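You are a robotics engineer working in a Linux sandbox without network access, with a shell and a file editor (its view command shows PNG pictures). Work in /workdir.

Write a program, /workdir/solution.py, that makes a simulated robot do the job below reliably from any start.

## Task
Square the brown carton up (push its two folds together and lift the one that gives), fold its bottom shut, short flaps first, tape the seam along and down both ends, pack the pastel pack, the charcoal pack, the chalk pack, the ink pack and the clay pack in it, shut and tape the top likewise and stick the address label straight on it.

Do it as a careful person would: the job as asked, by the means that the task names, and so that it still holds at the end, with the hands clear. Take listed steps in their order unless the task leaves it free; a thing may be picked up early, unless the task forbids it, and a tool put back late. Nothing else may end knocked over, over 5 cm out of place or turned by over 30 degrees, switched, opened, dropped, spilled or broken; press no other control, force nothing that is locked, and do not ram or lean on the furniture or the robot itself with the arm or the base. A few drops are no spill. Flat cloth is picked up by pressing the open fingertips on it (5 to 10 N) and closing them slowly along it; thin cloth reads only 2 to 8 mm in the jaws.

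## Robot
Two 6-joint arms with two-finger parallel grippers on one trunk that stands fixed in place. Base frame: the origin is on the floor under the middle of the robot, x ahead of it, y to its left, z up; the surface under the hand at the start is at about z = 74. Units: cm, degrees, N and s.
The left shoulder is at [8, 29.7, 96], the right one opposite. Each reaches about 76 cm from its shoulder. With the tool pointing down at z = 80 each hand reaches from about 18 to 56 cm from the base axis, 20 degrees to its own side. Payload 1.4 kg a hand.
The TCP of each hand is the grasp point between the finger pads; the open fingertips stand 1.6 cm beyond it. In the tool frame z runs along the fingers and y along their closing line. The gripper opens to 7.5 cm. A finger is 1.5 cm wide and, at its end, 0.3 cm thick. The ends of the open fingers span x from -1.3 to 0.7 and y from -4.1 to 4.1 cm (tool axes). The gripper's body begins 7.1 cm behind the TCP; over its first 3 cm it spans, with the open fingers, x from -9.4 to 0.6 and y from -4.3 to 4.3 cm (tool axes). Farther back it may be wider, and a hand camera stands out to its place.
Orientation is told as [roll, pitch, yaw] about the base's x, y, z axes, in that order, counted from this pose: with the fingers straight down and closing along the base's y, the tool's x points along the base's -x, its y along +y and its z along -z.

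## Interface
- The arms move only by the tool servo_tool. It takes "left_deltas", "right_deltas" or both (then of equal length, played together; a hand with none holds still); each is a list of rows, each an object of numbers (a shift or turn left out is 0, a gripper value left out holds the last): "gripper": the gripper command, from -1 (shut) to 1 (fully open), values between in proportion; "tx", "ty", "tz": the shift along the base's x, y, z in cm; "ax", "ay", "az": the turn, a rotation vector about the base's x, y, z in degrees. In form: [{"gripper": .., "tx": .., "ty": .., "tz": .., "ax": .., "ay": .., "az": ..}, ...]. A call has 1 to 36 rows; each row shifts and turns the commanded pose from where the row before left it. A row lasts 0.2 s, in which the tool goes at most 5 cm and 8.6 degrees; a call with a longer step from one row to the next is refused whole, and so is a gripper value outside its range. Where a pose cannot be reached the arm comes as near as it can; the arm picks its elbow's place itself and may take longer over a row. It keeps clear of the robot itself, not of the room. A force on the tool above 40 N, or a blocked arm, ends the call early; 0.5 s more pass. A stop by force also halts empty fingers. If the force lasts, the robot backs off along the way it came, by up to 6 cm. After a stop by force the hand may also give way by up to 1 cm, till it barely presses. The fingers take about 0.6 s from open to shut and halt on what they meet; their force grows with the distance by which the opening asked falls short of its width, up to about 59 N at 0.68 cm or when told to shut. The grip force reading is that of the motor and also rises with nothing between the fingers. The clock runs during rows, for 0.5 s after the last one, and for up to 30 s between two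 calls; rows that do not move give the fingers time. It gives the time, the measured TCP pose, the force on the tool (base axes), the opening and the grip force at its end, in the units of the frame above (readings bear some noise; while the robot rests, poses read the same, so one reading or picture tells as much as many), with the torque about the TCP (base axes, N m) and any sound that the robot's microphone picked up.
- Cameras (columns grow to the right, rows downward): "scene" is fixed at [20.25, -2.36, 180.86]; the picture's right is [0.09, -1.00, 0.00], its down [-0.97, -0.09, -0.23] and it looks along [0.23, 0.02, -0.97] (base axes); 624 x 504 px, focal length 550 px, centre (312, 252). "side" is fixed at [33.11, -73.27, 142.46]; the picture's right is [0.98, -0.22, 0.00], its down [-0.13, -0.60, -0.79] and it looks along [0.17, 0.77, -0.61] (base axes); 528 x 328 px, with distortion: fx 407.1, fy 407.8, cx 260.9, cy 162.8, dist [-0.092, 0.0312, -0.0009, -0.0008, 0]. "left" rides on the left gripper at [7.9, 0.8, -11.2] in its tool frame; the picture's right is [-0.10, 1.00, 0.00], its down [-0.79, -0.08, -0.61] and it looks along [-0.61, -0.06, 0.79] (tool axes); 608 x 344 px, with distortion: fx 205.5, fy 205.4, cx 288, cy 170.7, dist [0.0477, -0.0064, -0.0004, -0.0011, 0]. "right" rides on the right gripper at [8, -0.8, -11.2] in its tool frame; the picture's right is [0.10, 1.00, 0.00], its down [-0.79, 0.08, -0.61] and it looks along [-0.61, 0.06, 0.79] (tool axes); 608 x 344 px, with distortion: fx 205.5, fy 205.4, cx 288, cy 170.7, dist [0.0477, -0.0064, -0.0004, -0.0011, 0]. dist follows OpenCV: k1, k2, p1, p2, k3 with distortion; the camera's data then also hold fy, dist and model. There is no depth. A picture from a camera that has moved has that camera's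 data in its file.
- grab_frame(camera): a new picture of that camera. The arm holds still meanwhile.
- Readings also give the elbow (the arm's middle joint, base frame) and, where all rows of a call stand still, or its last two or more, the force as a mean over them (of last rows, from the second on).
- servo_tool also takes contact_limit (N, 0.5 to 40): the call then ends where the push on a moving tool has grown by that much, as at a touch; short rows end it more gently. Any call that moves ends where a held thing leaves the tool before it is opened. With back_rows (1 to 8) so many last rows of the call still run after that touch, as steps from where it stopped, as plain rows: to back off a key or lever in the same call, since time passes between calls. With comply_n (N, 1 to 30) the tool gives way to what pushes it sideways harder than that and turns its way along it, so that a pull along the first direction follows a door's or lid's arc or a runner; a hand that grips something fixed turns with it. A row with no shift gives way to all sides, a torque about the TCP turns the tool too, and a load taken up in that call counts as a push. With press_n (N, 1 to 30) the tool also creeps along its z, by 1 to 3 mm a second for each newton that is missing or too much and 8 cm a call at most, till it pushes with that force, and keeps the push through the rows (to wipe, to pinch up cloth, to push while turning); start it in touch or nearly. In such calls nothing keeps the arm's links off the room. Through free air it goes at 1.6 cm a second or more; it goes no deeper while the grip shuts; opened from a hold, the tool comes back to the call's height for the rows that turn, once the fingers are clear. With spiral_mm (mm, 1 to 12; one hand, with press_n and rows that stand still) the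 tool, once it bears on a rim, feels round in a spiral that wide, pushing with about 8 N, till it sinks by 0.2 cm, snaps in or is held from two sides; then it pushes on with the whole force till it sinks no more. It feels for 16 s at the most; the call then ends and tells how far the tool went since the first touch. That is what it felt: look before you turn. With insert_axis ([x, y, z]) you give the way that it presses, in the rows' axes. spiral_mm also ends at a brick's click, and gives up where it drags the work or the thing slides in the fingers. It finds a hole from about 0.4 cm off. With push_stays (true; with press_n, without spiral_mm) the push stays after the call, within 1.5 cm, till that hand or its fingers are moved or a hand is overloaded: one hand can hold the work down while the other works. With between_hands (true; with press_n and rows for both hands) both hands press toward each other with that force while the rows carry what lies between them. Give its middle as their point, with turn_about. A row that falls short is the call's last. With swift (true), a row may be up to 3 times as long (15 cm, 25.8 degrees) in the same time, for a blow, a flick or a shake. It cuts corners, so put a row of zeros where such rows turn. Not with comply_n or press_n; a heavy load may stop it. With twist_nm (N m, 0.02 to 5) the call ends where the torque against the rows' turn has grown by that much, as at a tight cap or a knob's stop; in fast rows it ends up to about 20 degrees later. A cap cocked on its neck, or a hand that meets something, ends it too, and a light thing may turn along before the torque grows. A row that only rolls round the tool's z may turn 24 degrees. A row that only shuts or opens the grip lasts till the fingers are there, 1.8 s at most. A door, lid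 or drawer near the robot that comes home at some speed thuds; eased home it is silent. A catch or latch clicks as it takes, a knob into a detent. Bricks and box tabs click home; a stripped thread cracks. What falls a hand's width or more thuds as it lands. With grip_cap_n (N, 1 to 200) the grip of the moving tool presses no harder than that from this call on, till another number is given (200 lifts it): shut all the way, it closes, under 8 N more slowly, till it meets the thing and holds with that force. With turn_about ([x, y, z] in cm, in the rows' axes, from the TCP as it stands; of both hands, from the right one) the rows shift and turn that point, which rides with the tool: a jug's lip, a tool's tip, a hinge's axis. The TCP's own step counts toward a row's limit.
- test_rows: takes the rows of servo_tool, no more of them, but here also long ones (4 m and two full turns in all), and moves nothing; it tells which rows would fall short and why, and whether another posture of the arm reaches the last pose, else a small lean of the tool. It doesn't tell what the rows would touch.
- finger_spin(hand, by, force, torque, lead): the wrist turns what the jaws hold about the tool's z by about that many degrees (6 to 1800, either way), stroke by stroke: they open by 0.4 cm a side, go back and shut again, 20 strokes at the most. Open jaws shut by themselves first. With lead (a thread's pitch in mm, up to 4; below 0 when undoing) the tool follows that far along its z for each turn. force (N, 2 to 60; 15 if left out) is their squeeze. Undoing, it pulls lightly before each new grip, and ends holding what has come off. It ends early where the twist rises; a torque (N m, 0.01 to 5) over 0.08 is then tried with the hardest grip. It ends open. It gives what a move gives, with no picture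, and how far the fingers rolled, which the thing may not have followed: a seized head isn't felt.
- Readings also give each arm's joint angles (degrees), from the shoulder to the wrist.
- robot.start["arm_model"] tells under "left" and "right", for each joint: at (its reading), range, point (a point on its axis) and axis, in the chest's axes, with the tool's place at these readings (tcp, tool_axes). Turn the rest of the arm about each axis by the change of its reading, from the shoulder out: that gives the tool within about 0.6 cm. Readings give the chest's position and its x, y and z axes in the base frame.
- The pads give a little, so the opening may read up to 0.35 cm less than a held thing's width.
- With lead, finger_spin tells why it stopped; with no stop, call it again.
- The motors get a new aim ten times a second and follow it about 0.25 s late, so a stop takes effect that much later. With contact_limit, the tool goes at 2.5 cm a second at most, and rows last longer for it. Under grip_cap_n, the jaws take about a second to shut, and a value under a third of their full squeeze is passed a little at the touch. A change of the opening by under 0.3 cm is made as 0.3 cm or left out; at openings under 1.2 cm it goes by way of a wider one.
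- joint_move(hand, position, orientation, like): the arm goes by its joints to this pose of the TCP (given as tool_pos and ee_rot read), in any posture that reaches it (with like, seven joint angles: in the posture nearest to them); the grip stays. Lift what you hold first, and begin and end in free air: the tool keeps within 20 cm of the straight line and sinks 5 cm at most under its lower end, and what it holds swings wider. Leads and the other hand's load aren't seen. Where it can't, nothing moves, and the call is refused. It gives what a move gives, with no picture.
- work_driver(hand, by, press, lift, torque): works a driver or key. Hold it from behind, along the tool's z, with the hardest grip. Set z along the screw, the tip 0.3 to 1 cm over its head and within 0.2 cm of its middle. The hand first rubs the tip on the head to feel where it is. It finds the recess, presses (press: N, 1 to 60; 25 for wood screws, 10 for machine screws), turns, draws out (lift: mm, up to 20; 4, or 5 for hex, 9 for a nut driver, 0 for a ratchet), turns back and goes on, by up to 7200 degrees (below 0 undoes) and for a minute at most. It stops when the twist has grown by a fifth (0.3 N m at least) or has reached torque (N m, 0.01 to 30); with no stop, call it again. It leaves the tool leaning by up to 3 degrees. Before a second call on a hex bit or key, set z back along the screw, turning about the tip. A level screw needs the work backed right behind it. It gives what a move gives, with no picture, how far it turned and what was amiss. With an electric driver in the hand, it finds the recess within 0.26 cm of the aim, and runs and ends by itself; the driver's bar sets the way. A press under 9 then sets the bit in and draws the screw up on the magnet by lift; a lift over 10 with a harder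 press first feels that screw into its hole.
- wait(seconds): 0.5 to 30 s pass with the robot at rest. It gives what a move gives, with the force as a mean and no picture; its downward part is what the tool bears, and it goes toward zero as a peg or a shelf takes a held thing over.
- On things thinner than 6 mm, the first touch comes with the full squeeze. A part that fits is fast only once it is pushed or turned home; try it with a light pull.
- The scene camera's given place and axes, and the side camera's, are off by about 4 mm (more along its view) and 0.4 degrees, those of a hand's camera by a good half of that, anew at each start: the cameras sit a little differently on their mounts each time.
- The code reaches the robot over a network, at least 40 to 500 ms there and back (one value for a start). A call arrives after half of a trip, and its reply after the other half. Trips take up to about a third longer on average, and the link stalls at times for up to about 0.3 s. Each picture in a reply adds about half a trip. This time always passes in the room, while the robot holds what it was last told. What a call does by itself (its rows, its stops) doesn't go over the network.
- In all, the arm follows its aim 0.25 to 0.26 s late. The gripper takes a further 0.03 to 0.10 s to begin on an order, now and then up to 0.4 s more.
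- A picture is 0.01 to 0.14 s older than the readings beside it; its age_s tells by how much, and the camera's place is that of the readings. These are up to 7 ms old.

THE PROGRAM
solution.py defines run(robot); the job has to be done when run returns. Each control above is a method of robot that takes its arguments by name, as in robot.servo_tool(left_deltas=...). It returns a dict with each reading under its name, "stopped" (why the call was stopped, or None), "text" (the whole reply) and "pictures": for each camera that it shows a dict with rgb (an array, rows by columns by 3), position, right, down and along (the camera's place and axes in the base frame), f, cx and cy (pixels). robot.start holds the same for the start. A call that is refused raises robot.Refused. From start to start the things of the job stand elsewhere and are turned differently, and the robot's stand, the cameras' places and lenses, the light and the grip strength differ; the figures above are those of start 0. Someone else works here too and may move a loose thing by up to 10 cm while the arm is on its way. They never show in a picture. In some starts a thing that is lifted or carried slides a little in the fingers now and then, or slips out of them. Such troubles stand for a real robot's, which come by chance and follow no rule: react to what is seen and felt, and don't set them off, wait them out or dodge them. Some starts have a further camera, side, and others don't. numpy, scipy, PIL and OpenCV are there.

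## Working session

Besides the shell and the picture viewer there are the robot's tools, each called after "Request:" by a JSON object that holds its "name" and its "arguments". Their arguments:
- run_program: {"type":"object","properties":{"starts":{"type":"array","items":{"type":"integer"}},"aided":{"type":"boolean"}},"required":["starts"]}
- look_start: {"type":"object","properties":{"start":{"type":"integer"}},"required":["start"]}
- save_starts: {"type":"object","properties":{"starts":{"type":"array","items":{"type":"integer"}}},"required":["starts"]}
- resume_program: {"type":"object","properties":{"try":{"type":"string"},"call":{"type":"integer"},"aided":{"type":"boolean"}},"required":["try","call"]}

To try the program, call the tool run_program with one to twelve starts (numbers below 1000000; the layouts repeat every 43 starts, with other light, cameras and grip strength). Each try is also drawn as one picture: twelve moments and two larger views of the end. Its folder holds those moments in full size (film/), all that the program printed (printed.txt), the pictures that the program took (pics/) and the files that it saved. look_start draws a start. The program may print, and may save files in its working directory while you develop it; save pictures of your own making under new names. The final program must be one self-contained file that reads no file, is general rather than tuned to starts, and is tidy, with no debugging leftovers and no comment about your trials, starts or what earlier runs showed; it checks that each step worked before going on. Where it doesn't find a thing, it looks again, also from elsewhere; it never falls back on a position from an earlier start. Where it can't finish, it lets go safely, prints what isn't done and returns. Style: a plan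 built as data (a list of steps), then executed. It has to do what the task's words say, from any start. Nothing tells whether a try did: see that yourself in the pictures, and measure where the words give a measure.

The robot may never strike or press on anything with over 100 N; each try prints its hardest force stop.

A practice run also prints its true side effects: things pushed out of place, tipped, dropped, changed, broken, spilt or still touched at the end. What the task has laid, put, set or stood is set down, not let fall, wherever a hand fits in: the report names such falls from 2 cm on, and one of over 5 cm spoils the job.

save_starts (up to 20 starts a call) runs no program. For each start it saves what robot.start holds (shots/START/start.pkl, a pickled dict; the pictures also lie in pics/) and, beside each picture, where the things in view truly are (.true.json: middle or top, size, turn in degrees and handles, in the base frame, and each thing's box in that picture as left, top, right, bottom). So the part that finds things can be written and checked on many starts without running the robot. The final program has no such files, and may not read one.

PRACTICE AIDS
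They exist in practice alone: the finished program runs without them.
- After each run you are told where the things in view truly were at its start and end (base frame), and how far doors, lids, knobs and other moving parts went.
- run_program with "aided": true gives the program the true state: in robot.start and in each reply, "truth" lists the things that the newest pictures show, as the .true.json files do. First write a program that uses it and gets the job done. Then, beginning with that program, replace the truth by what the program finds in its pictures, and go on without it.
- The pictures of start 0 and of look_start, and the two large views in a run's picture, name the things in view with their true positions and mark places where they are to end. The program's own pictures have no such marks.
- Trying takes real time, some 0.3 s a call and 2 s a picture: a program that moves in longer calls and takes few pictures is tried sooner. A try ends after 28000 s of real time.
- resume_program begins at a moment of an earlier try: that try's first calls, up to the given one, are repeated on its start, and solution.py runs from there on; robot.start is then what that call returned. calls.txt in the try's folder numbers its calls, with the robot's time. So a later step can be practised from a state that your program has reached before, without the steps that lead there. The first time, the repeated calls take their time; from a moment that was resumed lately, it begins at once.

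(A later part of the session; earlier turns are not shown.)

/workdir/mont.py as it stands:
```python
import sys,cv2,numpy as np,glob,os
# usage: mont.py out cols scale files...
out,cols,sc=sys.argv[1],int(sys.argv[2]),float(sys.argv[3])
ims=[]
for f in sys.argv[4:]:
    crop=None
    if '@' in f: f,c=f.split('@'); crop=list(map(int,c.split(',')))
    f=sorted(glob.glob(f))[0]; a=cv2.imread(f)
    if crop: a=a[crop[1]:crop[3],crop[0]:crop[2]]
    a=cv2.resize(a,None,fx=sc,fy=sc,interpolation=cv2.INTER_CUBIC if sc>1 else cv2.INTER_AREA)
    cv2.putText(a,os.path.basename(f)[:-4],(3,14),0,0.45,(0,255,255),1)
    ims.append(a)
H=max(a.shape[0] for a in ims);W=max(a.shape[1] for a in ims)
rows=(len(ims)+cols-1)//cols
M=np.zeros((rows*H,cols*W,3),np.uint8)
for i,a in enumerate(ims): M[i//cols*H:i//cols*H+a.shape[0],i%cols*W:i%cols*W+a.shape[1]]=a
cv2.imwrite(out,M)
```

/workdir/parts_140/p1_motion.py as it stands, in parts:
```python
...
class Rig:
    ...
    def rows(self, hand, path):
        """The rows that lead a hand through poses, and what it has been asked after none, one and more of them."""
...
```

View /workdir/v/m.png

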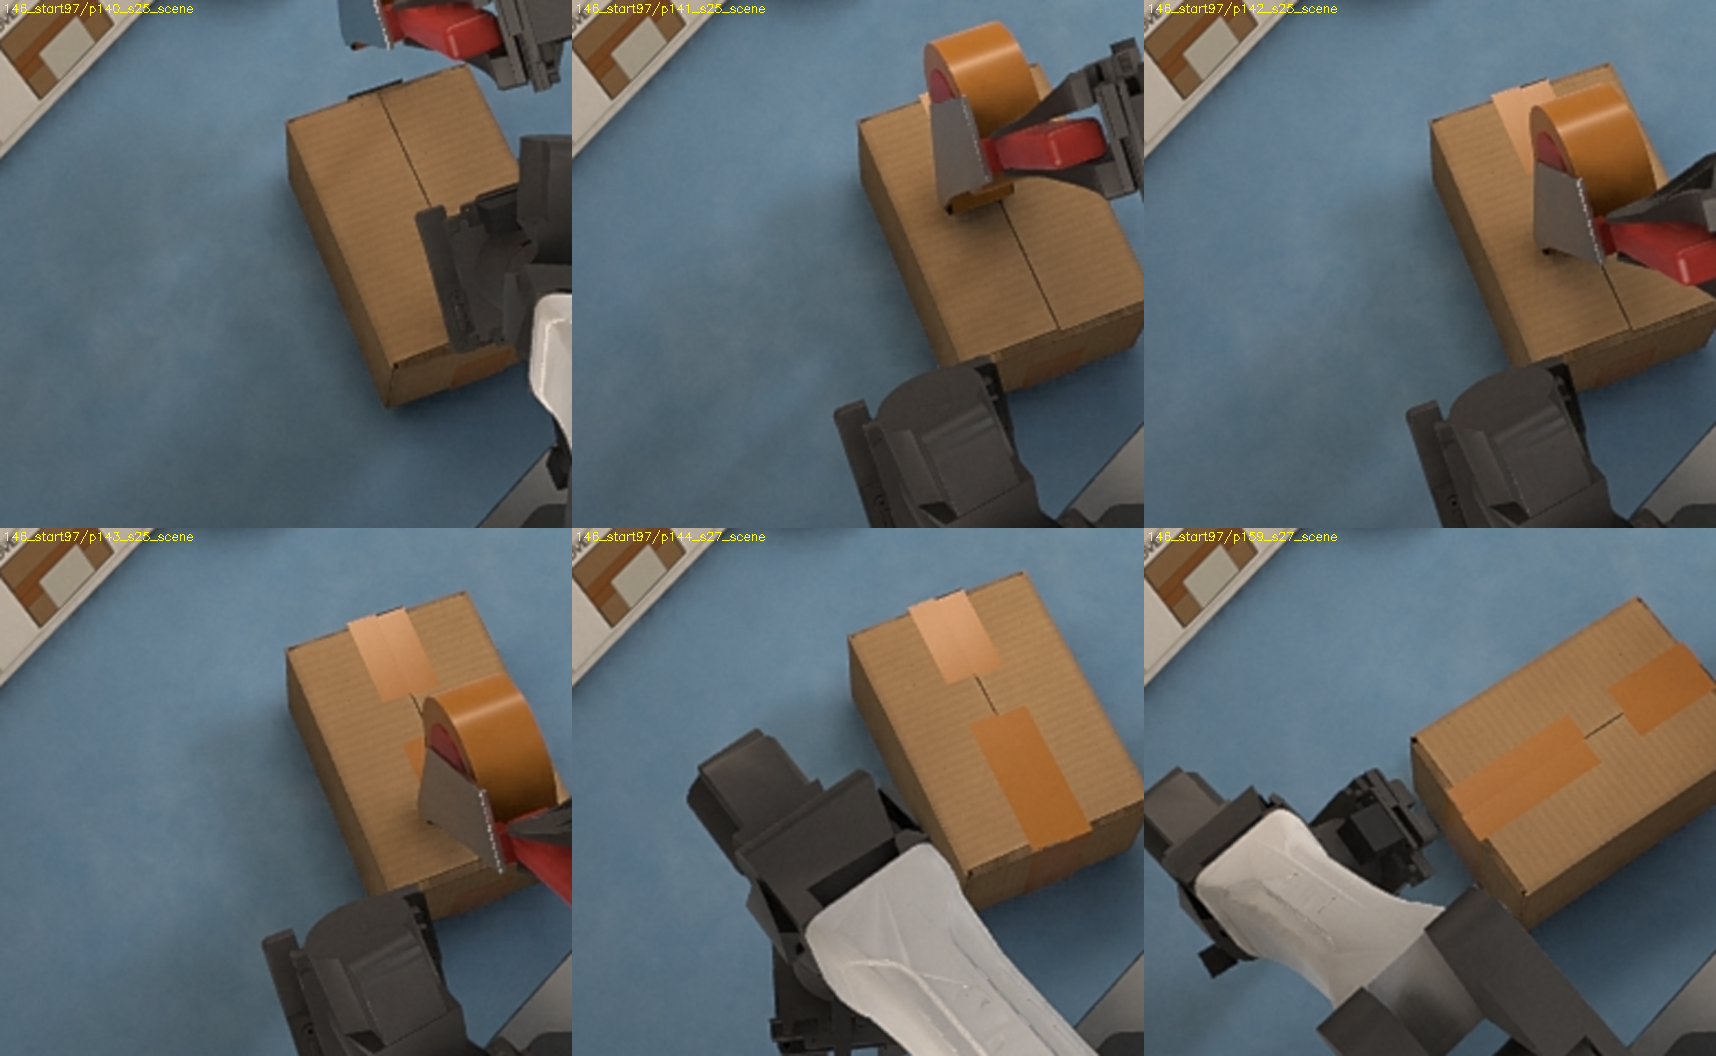

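```bash
cd /workdir; cat > dev/ts.py <<'E'
import re,glob,sys,numpy as np
num=lambda s:[float(x) for x in re.findall(r'-?\d+\.?\d*',s)]
for f in sorted(glob.glob('/workdir/runs/1[3-9]*_start*/log.txt')):
    run=f.split('/')[-2]
    if int(run.split('_')[0])<int(sys.argv[1]): continue
    T=open(f).read()
    for seg in re.split(r'===== ',T):
        if not re.match(r'\d+ tape',seg): continue
        L=seg.split('\n'); sights=[];rows=[];snd='';
        for l in L:
            if 'SOUND' in l: snd=l.split('heard:')[-1]
            m=re.match(r'\[(\d+) t\d+\] sight (\S+) (\S+)',l)
            if m: sights.append(m[2])
            m=re.match(r'\[(\d+) t\d+\] roller \[(.*?)\] \[(.*?)\] (\S+)(.*)',l)
            if m:
                t=re.search(r'true \[(.*?)\]',m[5]); rows.append((num(m[2]),num(m[3]),num(t[1]) if t else None,snd)); snd=''
        if not rows: continue
        wall=[r for r in rows if r[0][0]<-10 and len(r[0])==5 and r[0][4]==3 and r[1][1]<-1]
        top1=[r for r in rows if r[0][2]==69 and r[0][0]>-9]
        mid=[r for r in rows if r[0][0] in(-1,2.5,6) and r[0][1]==1.2]
        def m(R):
            if not R: return '      -      '
            a=np.mean([r[1][2] for r in R]); t=[r[2][2] for r in R if r[2]]
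            return '%4.1f'%a+(' T%4.1f'%np.mean(t) if t else '      ')+(' S' if any('snap' in r[3] for r in R) else '  ')+' '
        print('%-13s %-6s'%(run,L[0].split()[-1]),'sight %-22s'%' '.join(sights),'wall',m(wall),'top',m(top1),'mid',*[m([r]) for r in mid],re.findall(r'Could not.*: (.*)',seg))
E
python3 dev/ts.py 136
```

```text
136_start3    bottom sight -0.0 0.3 -0.9 -0.1     wall  1.0 T 0.5    top  0.8 T 0.6    mid  1.0 T 1.0     0.7 T 0.4     0.2 T 0.1    []
136_start30   bottom sight -0.3 -0.3 -0.3 -0.1    wall  1.3 T 1.2    top  1.1 T 1.3    mid  1.3 T 1.6     1.0 T 1.1     0.4 T 0.7    []
136_start30   top    sight -0.9 -0.9 -1.0 -0.7    wall  2.0 T 1.6 S  top  1.7 T 1.4    mid  1.9 T 1.5     1.6 T 1.1     1.1 T 0.5    []
136_start37   bottom sight -1.6 -1.9 -1.7 -1.7    wall  2.8 T 1.4    top  2.7 T 1.4    mid  2.8 T 1.5     2.5 T 1.1     1.9 T 0.2    []
136_start43   bottom sight -1.5 -1.9 -1.9 -1.5    wall  2.6 T 0.8    top  2.4 T 0.8    mid  2.6 T 1.1     2.3 T 0.8     1.7 T 0.3    []
136_start43   top    sight -1.7 -1.9 -2.1 -1.8    wall  3.0 T 1.0    top  2.7 T 0.9    mid  2.6 T 0.8     2.6 T 0.8     2.0 T 0.2    []
136_start48   bottom sight -0.0 0.0 0.0 0.1       wall  1.0 T 1.0    top  0.8 T 1.3    mid  1.0 T 1.5     0.8 T 1.1     0.4 T 0.7    []
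136_start48   top    sight -0.3 -0.3 -0.6 -0.1    wall  1.4 T 1.7 S  top  1.0 T 1.5    mid  1.2 T 1.5     0.9 T 1.1     0.4 T 0.8    []
136_start52   bottom sight -0.1 -0.0 0.2 0.1      wall  1.0 T-0.1    top  1.1 T 0.7    mid  1.3 T 1.0     0.8 T 0.8     0.4 T 0.5    []
136_start55   bottom sight -0.9 -0.7 -0.7 -0.9    wall  1.8 T 0.3    top  1.7 T 0.9    mid  1.7 T 1.0     1.5 T 0.7     1.1 T 0.4    []
136_start55   top    sight -0.4 -0.9 -0.6 -0.2    wall  1.7 T 1.8 S  top  1.3 T 1.6    mid  1.6 T 1.8     1.4 T 1.7     1.2 T 1.0    []
136_start57   bottom sight -3.6 -2.2 -1.7 -1.2    wall  4.5 T 1.8    top  2.8 T 0.6    mid  3.0 T 0.9     2.3 T 0.0     1.3 T-1.0    []
136_start57   top    sight -3.1 -2.1 -2.5 -2.5    wall  4.4 T 2.4    top  3.8 T 1.9    mid  4.0 T 2.0     3.4 T 1.3     2.7 T 0.7    []
136_start57   top    sight -2.8 -2.0 -1.6 -1.1    wall  4.2 T 2.6 S  top  2.3 T 0.9    mid  2.5 T 0.9     1.8 T 0.2     1.0 T-0.6    []
136_start60   bottom sight -1.3 -1.3 -1.3 -1.2    wall  2.7 T 1.4    top  2.2 T 1.1    mid  2.4 T 1.3     2.0 T 0.9     1.3 T 0.0    []
136_start7    bottom sight -0.3 -0.2 0.1 -0.0     wall  1.6 T 2.1    top -0.2 T 0.4    mid -0.1 T 0.7    -0.4 T 0.3    -1.1 T-0.2    []
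136_start78   bottom sight -0.9 -0.8 -1.3 -1.4    wall  2.0 T-1.1    top  1.7 T-0.8    mid  1.6 T-0.6     1.5 T-0.7     0.8 T-1.0    []
136_start78   top    sight -0.4 -0.1 -0.9 -1.0    wall  1.4 T 0.3 S  top  1.1 T 0.3    mid  1.3 T 0.7     1.1 T 0.2     0.5 T-0.4    []
137_start3    bottom sight 0.6 0.7 -0.0 0.8       wall  0.0 T 0.3    top -0.3 T 0.3    mid  0.1 T 0.6    -0.4 T 0.1    -0.8 T-0.2    []
137_start3    top    sight 0.0 0.4 -0.3 0.5       wall  0.4 T 0.3 S  top  0.1 T 0.3    mid  0.5 T 0.8     0.1 T 0.3    -0.5 T-0.2    []
137_start37   bottom sight -1.6 -1.9 -1.7 -1.7    wall  1.7 T 0.4    top  1.6 T 0.6    mid  1.9 T 0.7     1.9 T 0.5     1.5 T 0.0    []
137_start44   bottom sight 0.4 0.2 0.1 0.2        wall -0.1 T-0.2    top -0.1 T 0.2    mid  0.0 T 0.6    -0.2 T 0.3    -0.3 T 0.4    []
137_start44   top    sight -0.3 -0.3 -0.2 -0.2    wall  0.9 T 0.7 S  top  0.1 T 0.2    mid  0.5 T 0.5     0.3 T 0.3    -0.2 T-0.1    []
137_start47   bottom sight 0.2 -0.4 0.2 0.2       wall  0.3 T 0.9    top -0.1 T 0.6    mid  0.3 T 0.7     0.3 T 0.7    -0.3 T 0.1    []
137_start47   top    sight 0.2 -0.4 0.2 0.3       wall -0.1 T-0.2 S  top  0.1 T 0.6    mid  0.4 T 0.8     0.4 T 0.8    -0.1 T 0.3    []
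137_start49   bottom sight -1.1 -1.1 -1.0 -0.7    wall  1.5 T-1.2    top  1.2 T-0.9    mid  1.3 T-0.4     1.1 T-0.2     0.5 T-0.5    []
137_start51   bottom sight -2.9 -2.1 -2.3 -2.4    wall  2.6 T 0.2    top  2.7 T 0.7    mid  2.8 T 1.1     2.6 T 1.1     2.2 T 0.5    []
137_start51   top    sight -3.1 -1.7 -2.4 -3.0    wall  3.1 T 1.7 S  top  2.8 T 1.5    mid  2.9 T 1.5     2.6 T 1.0     2.2 T 0.3    []
137_start54   bottom sight -0.8 -0.7 -0.5 -0.9    wall  0.8 T-0.1    top  0.8 T 0.4    mid  0.9 T 0.5     0.8 T 0.4     0.6 T 0.2    []
137_start54   top    sight -0.5 -0.1 -0.1 -0.0    wall  0.8 T 1.4 S  top  0.4 T 1.1    mid  0.8 T 1.2     0.5 T 0.6     0.1 T 0.0    []
137_start56   bottom sight -1.9 -1.9 -1.9 -1.7    wall  2.2 T-0.6    top  1.7 T-0.5    mid  1.9 T-0.2     1.8 T-0.4     1.4 T-0.6    []
137_start56   top    sight -2.2 -2.0 -1.9 -2.0    wall  2.4 T 0.4 S  top  1.9 T-0.1    mid  2.2 T 0.2     2.1 T 0.0     1.7 T-0.3    []
137_start58   bottom sight -1.8 -2.1 -1.9 -1.7    wall  2.2 T 0.5    top  1.5 T 0.0    mid  1.9 T 0.4     1.9 T 0.4     1.6 T 0.0    []
137_start58   top    sight -1.7 -1.8 -1.7 -1.5    wall  2.0 T 0.2 S  top  1.4 T-0.2    mid  1.7 T 0.2     1.6 T 0.1     1.2 T-0.3    []
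137_start60   bottom sight -1.2 -0.9 -1.0 -1.0    wall  1.2 T-0.4    top  1.3 T 0.2    mid  1.6 T 0.6     1.3 T 0.3     0.8 T 0.1    ['the roller slipped back over the edge']
137_start60   bottom sight -0.9 -0.4 -0.7 -0.6    wall  1.0 T-0.4    top  1.0 T 0.0    mid  1.2 T 0.5     0.9 T 0.3     0.7 T 0.1    []
137_start60   top    sight -0.7 -0.5 -0.5 -0.5    wall  1.3 T 1.1 S  top  1.0 T 0.9    mid  1.3 T 0.9     1.0 T 0.7     0.6 T 0.1    []
137_start61   bottom sight -0.7 -0.3 -0.5 -0.9    wall  1.0 T 1.9    top  0.7 T 1.4    mid  1.1 T 1.1     0.8 T 0.2     0.3 T-0.7    []
137_start61   top    sight -0.5 -0.2 -0.1 -0.3    wall  0.6 T 0.5 S  top  0.7 T 0.8    mid  0.8 T 0.8     0.8 T 0.8     0.0 T-0.2    []
138_start62   bottom sight -0.2 -0.4 -1.1 -1.2    wall  0.8 T-0.1    top  0.4 T-0.2    mid  0.7 T 0.0     0.6 T-0.3     0.2 T-0.5    []
138_start62   top    sight -1.8                   wall  2.7 T-0.1 S  top -1.1 T-4.3 S  mid ['the roller did not get over the first edge']
138_start62   top    sight -0.7 -1.1 -0.9 -0.9    wall  1.2 T 0.3 S  top  0.9 T 0.1    mid  1.0 T 0.2     0.9 T-0.2     0.7 T-0.3    []
138_start63   bottom sight -2.2 -1.9 -1.6 -2.0    wall  2.2 T 0.2    top  2.2 T 0.6    mid  2.4 T 0.9     2.2 T 0.7     2.0 T 0.6    []
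138_start63   top    sight -1.7 -0.7 -0.7 -1.4    wall  2.1 T 2.0    top  1.8 T 1.9 S  mid  2.1 T 1.9     1.6 T 1.4     1.2 T 1.0    []
138_start63   top    sight -2.0 -0.9 -1.0 -0.9    wall  2.1 T 1.8 S  top  1.9 T 1.6    mid  2.2 T 1.8     1.7 T 1.2     1.2 T 0.7    []
138_start65   bottom sight -0.6 -1.3 -1.3 -1.0    wall  0.8 T-0.7    top  0.7 T-0.3    mid  1.0 T 0.2     0.9 T-0.2     0.7 T-0.3    []
138_start65   top    sight -0.5 -1.3 -1.4 -1.2    wall  0.9 T 0.0 S  top  0.7 T-0.1    mid  1.0 T 0.0     1.1 T 0.1     0.9 T-0.3    []
138_start66   bottom sight -1.7 -2.0 -2.1 -1.9    wall  2.1 T 1.0    top  1.7 T 0.5    mid  2.0 T 0.4     1.9 T 0.1     1.4 T-0.6    ['the roller slipped back over the edge']
138_start66   bottom sight -1.2 -1.5 -2.0 -1.8    wall  1.7 T-0.3    top  1.2 T-0.6    mid  1.4 T-0.4     1.6 T-0.1     1.2 T-0.6    []
138_start67   bottom sight -0.8 -2.2 -2.2 -1.8    wall  1.1 T-0.9    top  1.0 T-0.8    mid  1.4 T-0.4     1.6 T-0.5     1.4 T-0.3    []
138_start68   bottom sight -1.1 -1.2 -1.3 -1.2    wall  1.2 T-0.5    top  1.4 T 0.2    mid  1.4 T 0.3     1.4 T 0.3     0.9 T 0.2    []
138_start68   top    sight 0.1 0.3 0.1 0.3        wall  0.5 T 1.4 S  top  0.2 T 1.2    mid  0.5 T 1.2     0.2 T 0.8    -0.4 T 0.1    ['out of reach']
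138_start68   top    sight -1.2 -1.1 -1.5 -1.4    wall  0.9 T-8.1    top  1.2 T-5.7    mid  1.6 T-4.1     1.5 T-3.3     1.2 T-2.9    []
138_start70   bottom sight -1.6 -1.7 -1.6 -1.7    wall  1.7 T 0.1    top  1.5 T 0.1    mid  1.7 T 0.3     1.7 T 0.0     1.2 T-0.4    []
138_start72   bottom sight -0.8 -1.2 -1.1 -1.1    wall  1.3 T-0.4    top  1.0 T-0.4    mid  1.2 T 0.0     1.2 T 0.0     0.7 T-0.5    []
138_start72   top    sight -0.3 -1.2 -1.1 -1.1    wall  0.7 T-0.6 S  top  0.6 T-0.4    mid  0.9 T-0.3     1.1 T 0.1     0.8 T-0.2    []
138_start74   bottom sight -2.3 -1.9 -2.3 -1.7    wall  2.1 T 0.1    top  2.1 T 0.3    mid  2.5 T 0.8     2.2 T 0.4     1.8 T 0.2    []
138_start74   top    sight -2.4 -1.7 -1.1 -1.6    wall  2.4 T 1.4 S  top  2.4 T 1.4    mid  2.6 T 1.3     2.3 T 1.0     1.6 T 0.1    []
138_start75   bottom sight -0.8 -0.8 -0.4 -0.3    wall  1.0 T 0.9    top  0.6 T 0.5    mid  0.8 T 0.8     0.6 T 0.5     0.1 T 0.0    []
138_start75   top    sight -0.8 -0.2 -0.4 -0.2    wall  1.1 T 0.7 S  top  0.7 T 0.6    mid  0.9 T 0.8     0.6 T 0.4     0.0 T 0.1    []
138_start76   bottom sight -1.5 -1.5 -1.4 -1.4    wall  1.6 T-1.3    top  1.4 T-1.1    mid  1.6 T-0.8     1.5 T-0.7     1.1 T-1.0    []
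138_start76   top    sight -1.5 -1.4 -1.5 -1.4    wall  1.6 T 0.3 S  top  1.3 T 0.0    mid  1.4 T 0.2     1.4 T-0.1     0.9 T-0.5    []
139_start108  bottom sight -1.3 -1.2 -1.5 -1.7    wall  1.3 T-0.9    top  1.4 T-0.4    mid  1.7 T-0.2     1.5 T-0.2     1.0 T-0.7    []
139_start108  top    sight -0.7 -0.8 -0.9 -0.8    wall -0.1 T-0.5 S  top  0.0 T-0.3    mid  0.3 T-0.3     0.4 T-0.2     0.4 T-0.5    []
139_start109  bottom sight -1.8 -1.8 -1.9 -1.8    wall  2.0 T-0.1    top  1.8 T-0.1    mid  2.2 T 0.4     2.0 T 0.1     1.5 T-0.2    []
139_start109  top    sight -1.8 -1.6 -1.6 -1.6    wall  1.2 T-0.7 S  top  1.0 T-0.8    mid  1.3 T-0.5     1.5 T-0.1     1.0 T-0.6    []
139_start110  bottom sight -0.7 -1.0 -1.0 -0.6    wall  0.8 T 0.0    top  0.9 T 0.3    mid  1.1 T 0.7     1.0 T 0.5     0.5 T 0.0    []
139_start110  top    sight -0.5 -0.1 0.1 -0.3     wall -0.2 T-0.1 S  top -0.1 T 0.3    mid  0.1 T 0.4     0.3 T 0.7     0.0 T 0.5    []
139_start113  bottom sight -0.9 -0.7 -1.1 -1.2    wall  1.0 T-1.0    top  1.1 T-0.3    mid  1.3 T-0.1     1.0 T-0.2     0.4 T-0.6    []
139_start113  top    sight -1.1 -0.7 -0.7 -0.9    wall  0.6 T-0.2 S  top  0.5 T-0.1    mid  0.7 T 0.1     0.6 T-0.2     0.3 T-0.6    []
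139_start45   bottom sight -0.8 -0.8 -1.3 -1.2    wall  1.1 T-0.3    top  0.7 T-0.4    mid  1.1 T-0.2     0.9 T-0.5     0.4 T-0.8    []
139_start45   top    sight -0.2 0.1 -0.2 -0.2     wall -0.2 T-0.8 S  top -0.6 T-0.6    mid -0.1 T-0.3    -0.2 T-0.3    -0.5 T-0.7    []
139_start46   bottom sight 1.3 0.1 -0.3 -0.2      wall -0.8 T-1.1    top -0.6 T-0.5    mid -0.4 T-0.5    -0.4 T-0.3    -0.7 T-0.8    []
139_start46   top    sight -0.3 -0.1 -0.8 -0.2    wall -0.4 T-1.1 S  top  0.0 T-0.1    mid  0.3 T 0.2     0.3 T 0.2     0.1 T-0.1    []
139_start50   bottom sight -1.3 -2.0 -1.8 -1.8    wall  1.5 T-0.2    top  1.2 T-0.3    mid  1.5 T 0.1     1.7 T 0.3     1.5 T 0.2    []
139_start50   top    sight -2.1 -1.4 -1.0 -1.2    wall  1.4 T 0.1 S  top  1.1 T-0.1    mid  1.6 T 0.5     1.5 T 0.3     0.8 T-0.2    []
139_start59   bottom sight -0.7 -1.0 -0.7 -0.7    wall  0.6 T-0.7    top  1.0 T 0.3    mid  1.2 T 0.7     1.1 T 0.3     0.8 T 0.3    []
139_start59   top    sight -1.2 -1.1 -1.1 -1.1    wall  0.4 T-0.6 S  top  0.7 T-0.0    mid  0.8 T-0.1     1.0 T 0.2     0.6 T-0.3    []
139_start73   bottom sight -0.8 0.2 0.1 -0.0      wall  1.0 T-0.2    top  0.9 T-0.1    mid  1.1 T 0.3     0.6 T 0.0     0.2 T-0.3    []
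139_start77   bottom sight -1.6 -0.6 -0.9 -1.3    wall  1.7 T 0.7    top  1.5 T 0.9    mid  1.8 T 1.2     1.5 T 0.5     0.7 T 0.0    []
139_start77   top    sight -1.8 -1.1 -1.2 -1.6    wall  1.0 T-0.6 S  top  1.0 T-0.3    mid  1.3 T 0.2     1.2 T 0.1     0.9 T 0.0    []
139_start81   bottom sight -0.8 -1.8 -1.8 -1.8    wall  1.0 T-0.9    top  1.0 T-0.7    mid  1.3 T-0.3     1.2 T-0.7     1.0 T-0.8    []
139_start81   top    sight -1.6 -2.1 -1.5 -1.3    wall  0.8 T-1.2 S  top  1.0 T-0.7    mid  1.2 T-0.6     1.5 T-0.3     1.3 T-0.5    []
139_start82   bottom sight -0.2 -0.9 -1.0 -0.9    wall  0.2 T-0.7    top  0.3 T-0.2    mid  0.5 T-0.1     0.6 T-0.2     0.3 T-0.5    []
139_start82   top    sight -1.4 -1.2 -1.5 -1.6    wall  0.6 T-0.2 S  top  0.7 T 0.0    mid  0.9 T 0.1     1.0 T-0.1     0.9 T-0.4    []
146_start86   bottom sight -1.5 0.3 -0.2 0.1      wall  1.5          top  1.4          mid  1.6           1.0           0.3          []
146_start86   top    sight 0.2 -0.9 -0.6 -0.8     wall  0.2       S  top  0.6          mid  0.8           1.0           0.8          []
146_start94   bottom sight 0.1 -1.3 -1.3 -1.4     wall  0.7          top  1.3          mid  1.6           1.5           1.2          []
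146_start94   top    sight -1.1                   wall  0.5       S  top  0.0          mid ['the tape does not run']
146_start94   top    sight -0.8 -1.4 -1.4 -1.8    wall  0.2       S  top  0.1          mid  0.3           0.9           0.9          []
146_start97   bottom sight -2.2 -1.0 -1.0 -0.8    wall  2.1          top  0.4          mid  0.8           0.7           0.6          []
146_start97   top    sight -2.9                   wall  1.6          top  1.7          mid ['the tape does not run']
146_start97   top    sight -2.4 -0.6 -0.6 -1.0    wall  1.3       S  top  1.4          mid  1.7           1.3       S   0.7          []
146_start97   top    sight -2.6 -0.4 -0.6 -0.7    wall  1.5       S  top  1.6          mid  1.6           1.4       S   1.0          []
146_start97   top    sight -2.4 -0.6 -0.5 -0.9    wall  1.3       S  top  1.3          mid  1.7           1.3           0.9          []
```

```bash
cd /workdir; grep -n "roller" runs/139_start110/log.txt | sed -n 1,22p | cut -c1-150; ls runs/139_start110/pics | sort -n | sed -n 100,260p | tr '\n' ' '
```

```text
155:[289 t440] roller [-15.5   3.5  76. ] [-15.5   2.6  -0.2] 0 None | true [-14.6   1.   -1.   76.6] F [-4.2 -1.  -7.6]
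157:[292 t442] roller [-16.   -2.5  76. ] [-14.7  -3.2  -0.3] 0.8 None | true [-14.2  -4.6  -0.9  78.3] F [ 0.3  0.6 -2.8]
158:[294 t442] roller [-15.7  -2.5  76. ] [-15.   -3.    0.4] 1.4 None | true [-14.3  -4.4  -0.2  78.3] F [ 1.5  0.2 -2.4]
159:[296 t444] roller [-15.5  -5.7  76. ] [-14.6  -6.4   0.2] 1.2 None | true [-14.3  -7.9  -0.5  78. ] F [ 0.9 -0.6 -3.2]
160:[298 t448] roller [-12.6  -5.7  76.    7. ] [-12.1  -7.8   0.2] 1.2 None | true [-12.5  -9.3  -0.5  77.5] F [ 9.7 -3.3 -2.6]
161:[300 t449] roller [-12.1  -5.8  76.    6.    3. ] [-12.2  -6.4   0.5] 0.4 None | true [-12.4  -7.9  -0.2  77.1] F [ 8.3 -1.4 -3.4]
162:[302 t450] roller [-12.1  -4.6  76.    6.    3. ] [-12.2  -6.3   0.6] 0.4 None | true [-12.4  -7.9  -0.2  77.1] F [ 6.5 -4.1 -7. ]
163:[304 t451] roller [-12.1  -3.4  76.    6.    3. ] [-12.2  -4.4   1. ] 0.3 None | true [-12.3  -6.    0.2  76.6] F [ 5.4 -2.5 -6. ]
165:[306 t452] roller [-12.1  -2.2  76.    6.    3. ] [-12.2  -3.3   1. ] -0.2 None | true [-12.3  -4.8   0.2  76.1] F [ 4.1 -2.7 -6.4]
167:[308 t453] roller [-12.1  -1.   75.1   6.    3. ] [-12.2  -2.    0.9] -0.5 None | true [-12.4  -3.5   0.   75.6] F [ 5.1 -2.7 -6.2]
168:[310 t454] roller [-12.1   0.2  73.5   6.    3. ] [-12.1  -0.6   1.1] -0.5 None | true [-12.4  -2.1   0.6  73.9] F [ 5.1 -2.6 -6.9]
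170:[312 t456] roller [-12.1   1.4  71.8   4.5   3. ] [-12.2   0.8   1. ] -0.7 None | true [-12.5  -0.8   0.2  71.9] F [ 3.8 -2.4 -6.5]
172:[314 t457] roller [-12.1   2.6  71.    4.5   3. ] [-10.3   2.7   1.6] -0.8 None | true [-9.7  1.1  1.5 73.6] F [-0.5 -1.5 -2.2]
174:[316 t459] roller [-10.1   1.2  69.    0.   -5. ] [-9.7  1.9  0.3] -1.5 None | true [-9.6  1.1 -0.2 69.5] F [0.6 1.1 7.5]
175:[318 t460] roller [-8.3  1.2 69.   0.5 -5. ] [-9.4  1.8  0.5] -0.5 None | true [-9.5  1.1 -0.3 67.7] F [ 2.  -0.3  4.7]
177:[320 t462] roller [-6.4  1.2 69.   0.5 -5. ] [-7.8  1.8  1. ] -0.2 None | true [-8.   1.1  0.6 66.7] F [3.  0.1 6. ]
179:[322 t463] roller [-4.6  1.2 69.   0.5 -5. ] [-6.1  1.9  1.1] -0.4 None | true [-6.3  1.1  0.5 66.5] F [4.7 0.6 4.1]
181:[326 t470] roller [-1.   1.2 62.   0.5 -5. ] [-1.6  1.8  1.1] -0.7 None | true [-2.   1.   0.7 60.8] F [1.9 0.8 6.1]
184:[329 t473] roller [ 2.5  1.2 55.   0.5 -5. ] [2.1 1.8 1. ] -0.8 None | true [ 1.5  1.1  0.5 53.4] F [1.6 1.7 3.6]
187:[332 t475] roller [ 6.   1.2 48.   0.5 -5. ] [6.1 1.7 0.5] -0.7 None | true [ 5.4  1.1 -0.  47.9] F [1.4 0.1 4.2]
190:[338 t486] roller [ 7.   1.2 38.   0.  -5. ] [6.6 1.5 0.5] -0.0 None | true [ 5.7  1.  -0.1 37.4] F [ 0.9 -0.1  2.6]
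192:[340 t487] roller [ 7.8  1.2 38.   0.  -5. ] [7.  1.4 0.3] 0.2 None | true [ 6.1  1.  -0.3 35.9] F [ 1.8 -1.2  1.6]
153_scene.png 157_scene.json 157_scene.png 173_scene.json 173_scene.png 179_scene.json 179_scene.png 197_scene.json 197_scene.png 201_scene.json 201_scene.png 204_scene.json 204_scene.png 210_scene.json 210_scene.png 212_scene.json 212_scene.png 214_scene.json 214_scene.png 222_scene.json 222_scene.png 224_scene.json 224_scene.png 226_scene.json 226_scene.png 228_scene.json 228_scene.png 230_scene.json 230_scene.png 232_scene.json 232_scene.png 235_scene.json 235_scene.png 237_scene.json 237_scene.png 239_scene.json 239_scene.png 247_scene.json 247_scene.png 249_scene.json 249_scene.png 251_scene.json 251_scene.png 253_scene.json 253_scene.png 255_scene.json 255_scene.png 257_scene.json 257_scene.png 259_scene.json 259_scene.png 262_scene.json 262_scene.png 264_scene.json 264_scene.png 265_scene.json 265_scene.png 268_scene.json 268_scene.png 269_side.json 269_side.png 271_right.json 271_right.png 273_right.json 273_right.png 275_right.json 275_right.png 277_right.json 277_right.png 285_scene.json 285_scene.png 287_right.json 287_right.png 288_scene.json 288_scene.png 290_scene.json 290_scene.png 295_scene.json 295_scene.png 297_scene.json 297_scene.png 299_scene.json 299_scene.png 301_scene.json 301_scene.png 303_scene.json 303_scene.png 305_scene.json 305_scene.png 306_scene.json 306_scene.png 307_scene.json 307_scene.png 309_scene.json 309_scene.png 310_scene.json 310_scene.png 312_right.json 312_right.png 313_left.json 313_left.png 315_right.json 315_right.png 317_right.json 317_right.png 319_right.json 319_right.png 321_right.json 321_right.png 323_right.json 323_right.png 325_right.json 325_right.png 327_right.json 327_right.png 329_right.json 329_right.png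 331_right.json 331_right.png 333_right.json 333_right.png 335_right.json 335_right.png 337_right.json 337_right.png 339_right.json 339_right.png 342_right.json 342_right.png 344_right.json 344_right.png 346_right.json 346_right.png 350_right.json 350_right.png 351_scene.json 351_scene.png 353_right.json 353_right.png 354_scene.json 354_scene.png 356_right.json 356_right.png 357_scene.json 357_scene.png 362_right.json 362_right.png 364_right.json 364_right.png 366_right.json 366_right.png 368_right.json 368_right.png 370_right.json 370_right.png 372_right.json 372_right.png 374_right.json 374_right.png 376_right.json 376_right.png 
```

```bash
cd /workdir; cat parts/p2*
```

```text
# ---------------------------------------------------------------- pictures

# Hues as (log red/green, log blue/green), counted from the blue mat's.
HUES = {
    "mat": [(0, 0), (0.08, -0.03), (-0.06, 0.04)],
    "grey": [(0.24, -0.17), (0.32, -0.25)],
    "brown": [(0.48, -0.48), (0.56, -0.58)],
    "orange": [(0.7, -0.72), (0.82, -0.95), (0.92, -1.3)],
    "yellow": [(0.42, -0.9), (0.5, -1.3)],
    "red": [(0.72, -0.3), (1.0, -0.34), (1.35, -0.5)],
    "green": [(0.05, -0.42), (-0.15, -0.56), (-0.35, -0.72)],
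    "blue": [(0.1, 0.17), (0, 0.3), (-0.12, 0.45)],
}
COLOURS = list(HUES) + ["dark", "white", "hidden"]
HIDDEN = COLOURS.index("hidden")
MAT_TONE = vec(-0.25, 0.16, 4.7)
CORNERS = np.array([(x, y, z) for x in (-1, 1) for y in (-1, 1) for z in (-1, 1)])


def colour_map(rgb):
    """For each pixel, its place in COLOURS."""
    log = np.log(cv2.GaussianBlur(rgb.astype(np.float32), (0, 0), 0.6) + 4)
    tone = np.stack([log[..., 0] - log[..., 1], log[..., 2] - log[..., 1], log.mean(-1)], -1)
    mat = (norm(tone[..., :2] - MAT_TONE[:2]) < 0.2) & (tone[..., 2] > 3.8)
    tone -= np.median(tone[mat], 0) if mat.sum() > 3000 else MAT_TONE
    colours = np.argmin([np.min([np.hypot(tone[..., 0] - a, tone[..., 1] - b) for a, b in hues], 0) for hues in HUES.values()], 0)
    mat = (norm(tone[..., :2]) < 0.1).astype(np.float32)
    light = tone[..., 2] - cv2.blur(mat * tone[..., 2], (51, 51)) / (cv2.blur(mat, (51, 51)) + 0.02)
    grey = colours == COLOURS.index("grey")
    colours[grey & (light < -0.3)] = COLOURS.index("dark")
    colours[grey & (light > 0.3)] = COLOURS.index("white")
    return colours.astype(np.uint8)


def colour_weights(other, **weights):
    return np.array([weights.get(name, 0 if name == "hidden" else other) for name in COLOURS], np.float32)


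def corners(solid):
    centre, rotation, half = solid
    return centre + (CORNERS * half) @ rotation.T


def hand_parts(pose, width):
    """The fingers and the gripper's body as convex sets of points."""
    finger = np.array([(x, y, z) for z, wide, thick in ((1.8, 1.2, 0.5), (-4.5, 7, 2.4), (-7.1, 9, 2.4))
                       for x in (0.9, -wide) for y in (width / 2 - 0.15, width / 2 + thick)])
    body = corners(block((-4.4, 0, -8.6), (5.2, 5.5, 1.7)))
    return [pose[0] + part @ pose[1].T for part in (finger, finger * (1, -1, 1), body)]


def descend(cost, starts, steps):
    """The values of least cost that are found downhill from the four best starts."""
    def refine(values, scale):
        simplex = values + scale * np.vstack([np.zeros(len(steps)), np.diag(steps)])
        return minimize(cost, values, method="Nelder-Mead", options=dict(initial_simplex=simplex, xatol=0.1 * scale, fatol=1e9)).x

    best = min((refine(values, 1) for values in sorted((vec(*start) for start in starts), key=cost)[:4]), key=cost)
    return refine(refine(best, 0.5), 0.25)


class View:
    """A picture sorted into colours, with the robot's own arms blanked."""

    def __init__(self, picture, rig=None, correction=UNMOVED):
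        rotation = Rotation.from_matrix(np.array([picture[name] for name in ("right", "down", "along")]).T).as_matrix()
        self.origin, self.axes = compose(correction, (vec(*picture["position"]), rotation))
        self.focal = vec(picture["f"], picture.get("fy", picture["f"]))
        self.centre = vec(picture["cx"], picture["cy"])
        self.rgb = picture["rgb"]
        if "dist" in picture:
            matrix = np.array([(self.focal[0], 0, self.centre[0]), (0, self.focal[1], self.centre[1]), (0, 0, 1)])
            self.rgb = cv2.undistort(self.rgb, matrix, vec(*picture["dist"]))
        self.colours = colour_map(self.rgb)
        hidden = (self.rgb.max(-1) == 0).astype(np.uint8) if "dist" in picture else np.zeros_like(self.colours)
        for hand in SIDE if rig else ():
            pose = rig.pose(hand)
            hidden |= self.outline(hand_parts(pose, rig.width(hand)))
            if norm(pose[0] - self.origin) > 15:
                centres, radii = arm_balls(hand, inverse(hand, *pose)[0], hand_balls(0)[-4:])
                for pixel, depth, radius in zip(self.project(centres), self.depth(centres), radii + 1):
                    if depth > radius:
                        cv2.circle(hidden, tuple(pixel.astype(int).tolist()), int(self.focal[0] * radius / depth), 1, -1)
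        self.colours[hidden > 0] = HIDDEN

    def depth(self, points):
        return (points - self.origin) @ self.axes[:, 2]

    def project(self, points):
        local = (points - self.origin) @ self.axes
        return self.centre + self.focal * np.clip(local[..., :2] / np.maximum(local[..., 2:], 0.5), -20, 20)

    def on_level(self, pixels, z):
        """Where the sight lines of pixels meet a height."""
        rays = np.concatenate([(pixels - self.centre) / self.focal, np.ones_like(pixels[..., :1])], -1) @ self.axes.T
        return self.origin + rays * (z - self.origin[2]) / np.minimum(rays[..., 2:], -1e-3)

    def weights(self, other=0.0, **weights):
        return colour_weights(other, **weights)[self.colours]

    def colour_at(self, points):
        pixels = self.project(points).round().astype(int)
        inside = ((pixels >= 0) & (pixels < self.colours.shape[::-1])).all(-1)
        pixels = pixels * inside[..., None]
        return np.array(COLOURS)[np.where(inside, self.colours[pixels[..., 1], pixels[..., 0]], HIDDEN)]

    def outline(self, parts, paints=repeat(1)):
        """The pixels that convex sets of points cover, each painted over those before it."""
        mask = np.zeros_like(self.colours)
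        for part, paint in zip(parts, paints):
            if self.depth(part).max() > 1:
                cv2.fillConvexPoly(mask, cv2.convexHull((self.project(part) * 16).round().astype(np.int32)), paint, shift=4)
        return mask

    def blank(self, *solids):
        self.colours[self.outline([corners(solid) for solid in solids]) > 0] = HIDDEN

    def share(self, parts, *colours):
        """The part of an outline's visible pixels that has one of these colours, and their number."""
        seen = self.colours[(self.outline(parts) > 0) & (self.colours != HIDDEN)]
        return np.isin(seen, [COLOURS.index(name) for name in colours]).sum() / max(len(seen), 1), len(seen)

    def patches(self, z, least, *colours):
        """The points, at a height, of each patch of these colours that covers so many square cm; largest first."""
        mask = np.isin(self.colours, [COLOURS.index(name) for name in colours]).astype(np.uint8)
        mask = cv2.morphologyEx(cv2.morphologyEx(mask, cv2.MORPH_OPEN, np.ones((2, 2))), cv2.MORPH_CLOSE, np.ones((3, 3)))
        _, labels, stats, _ = cv2.connectedComponentsWithStats(mask)
        found = []
        for label in 1 + np.flatnonzero(stats[1:, 4] > 12):
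            points = self.on_level(np.argwhere(labels == label)[:, ::-1].astype(float), z)
            area = np.sum(self.depth(points) ** 3) / self.focal.prod() / (self.origin[2] - z)
            if area > least:
                found.append((area, points))
        return [points for _, points in sorted(found, key=lambda item: -item[0])]

    def spots(self, z, apart, *colours):
        """The thickest spots of these colours, at a height and so far apart."""
        mask = np.isin(self.colours, [COLOURS.index(name) for name in colours]).astype(np.uint8)
        thickness = cv2.distanceTransform(cv2.morphologyEx(mask, cv2.MORPH_CLOSE, np.ones((2, 2))), cv2.DIST_L2, 5)
        rows, columns = np.nonzero((thickness >= cv2.dilate(thickness, np.ones((7, 7)))) & (thickness > 1.5))
        points = self.on_level(np.stack([columns, rows], -1).astype(float), z)
        sizes, found = thickness[rows, columns] * self.depth(points) / self.focal[0], []
        for i in np.argsort(-sizes):
            if 0.45 < sizes[i] < 5 and all(norm(points[i, :2] - other) > apart for other in found):
                found.append(points[i, :2])
        return found

    def fit(self, layers, starts, steps, doubt=lambda values: 0):
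        """The values with which a shape best covers its colours.

        Each layer is a function from values to convex parts, with a weight for each pixel.
        """
        def cost(values):
            return doubt(values) - sum(cv2.sumElems(cv2.copyTo(weights, self.outline(shape(values))))[0] for shape, weights in layers)

        return descend(cost, starts, steps)
```

```bash
cd /workdir; R=runs/139_start110/pics; python3 mont.py v/m.png 3 1 $R/310_scene.png $R/312_right.png $R/313_left.png $R/321_right.png $R/335_right.png $R/342_right.png $R/350_right.png runs/146_start97/p140_s25_scene.png runs/146_start97/p141_s25_scene.png
```

```text
(no output)
```

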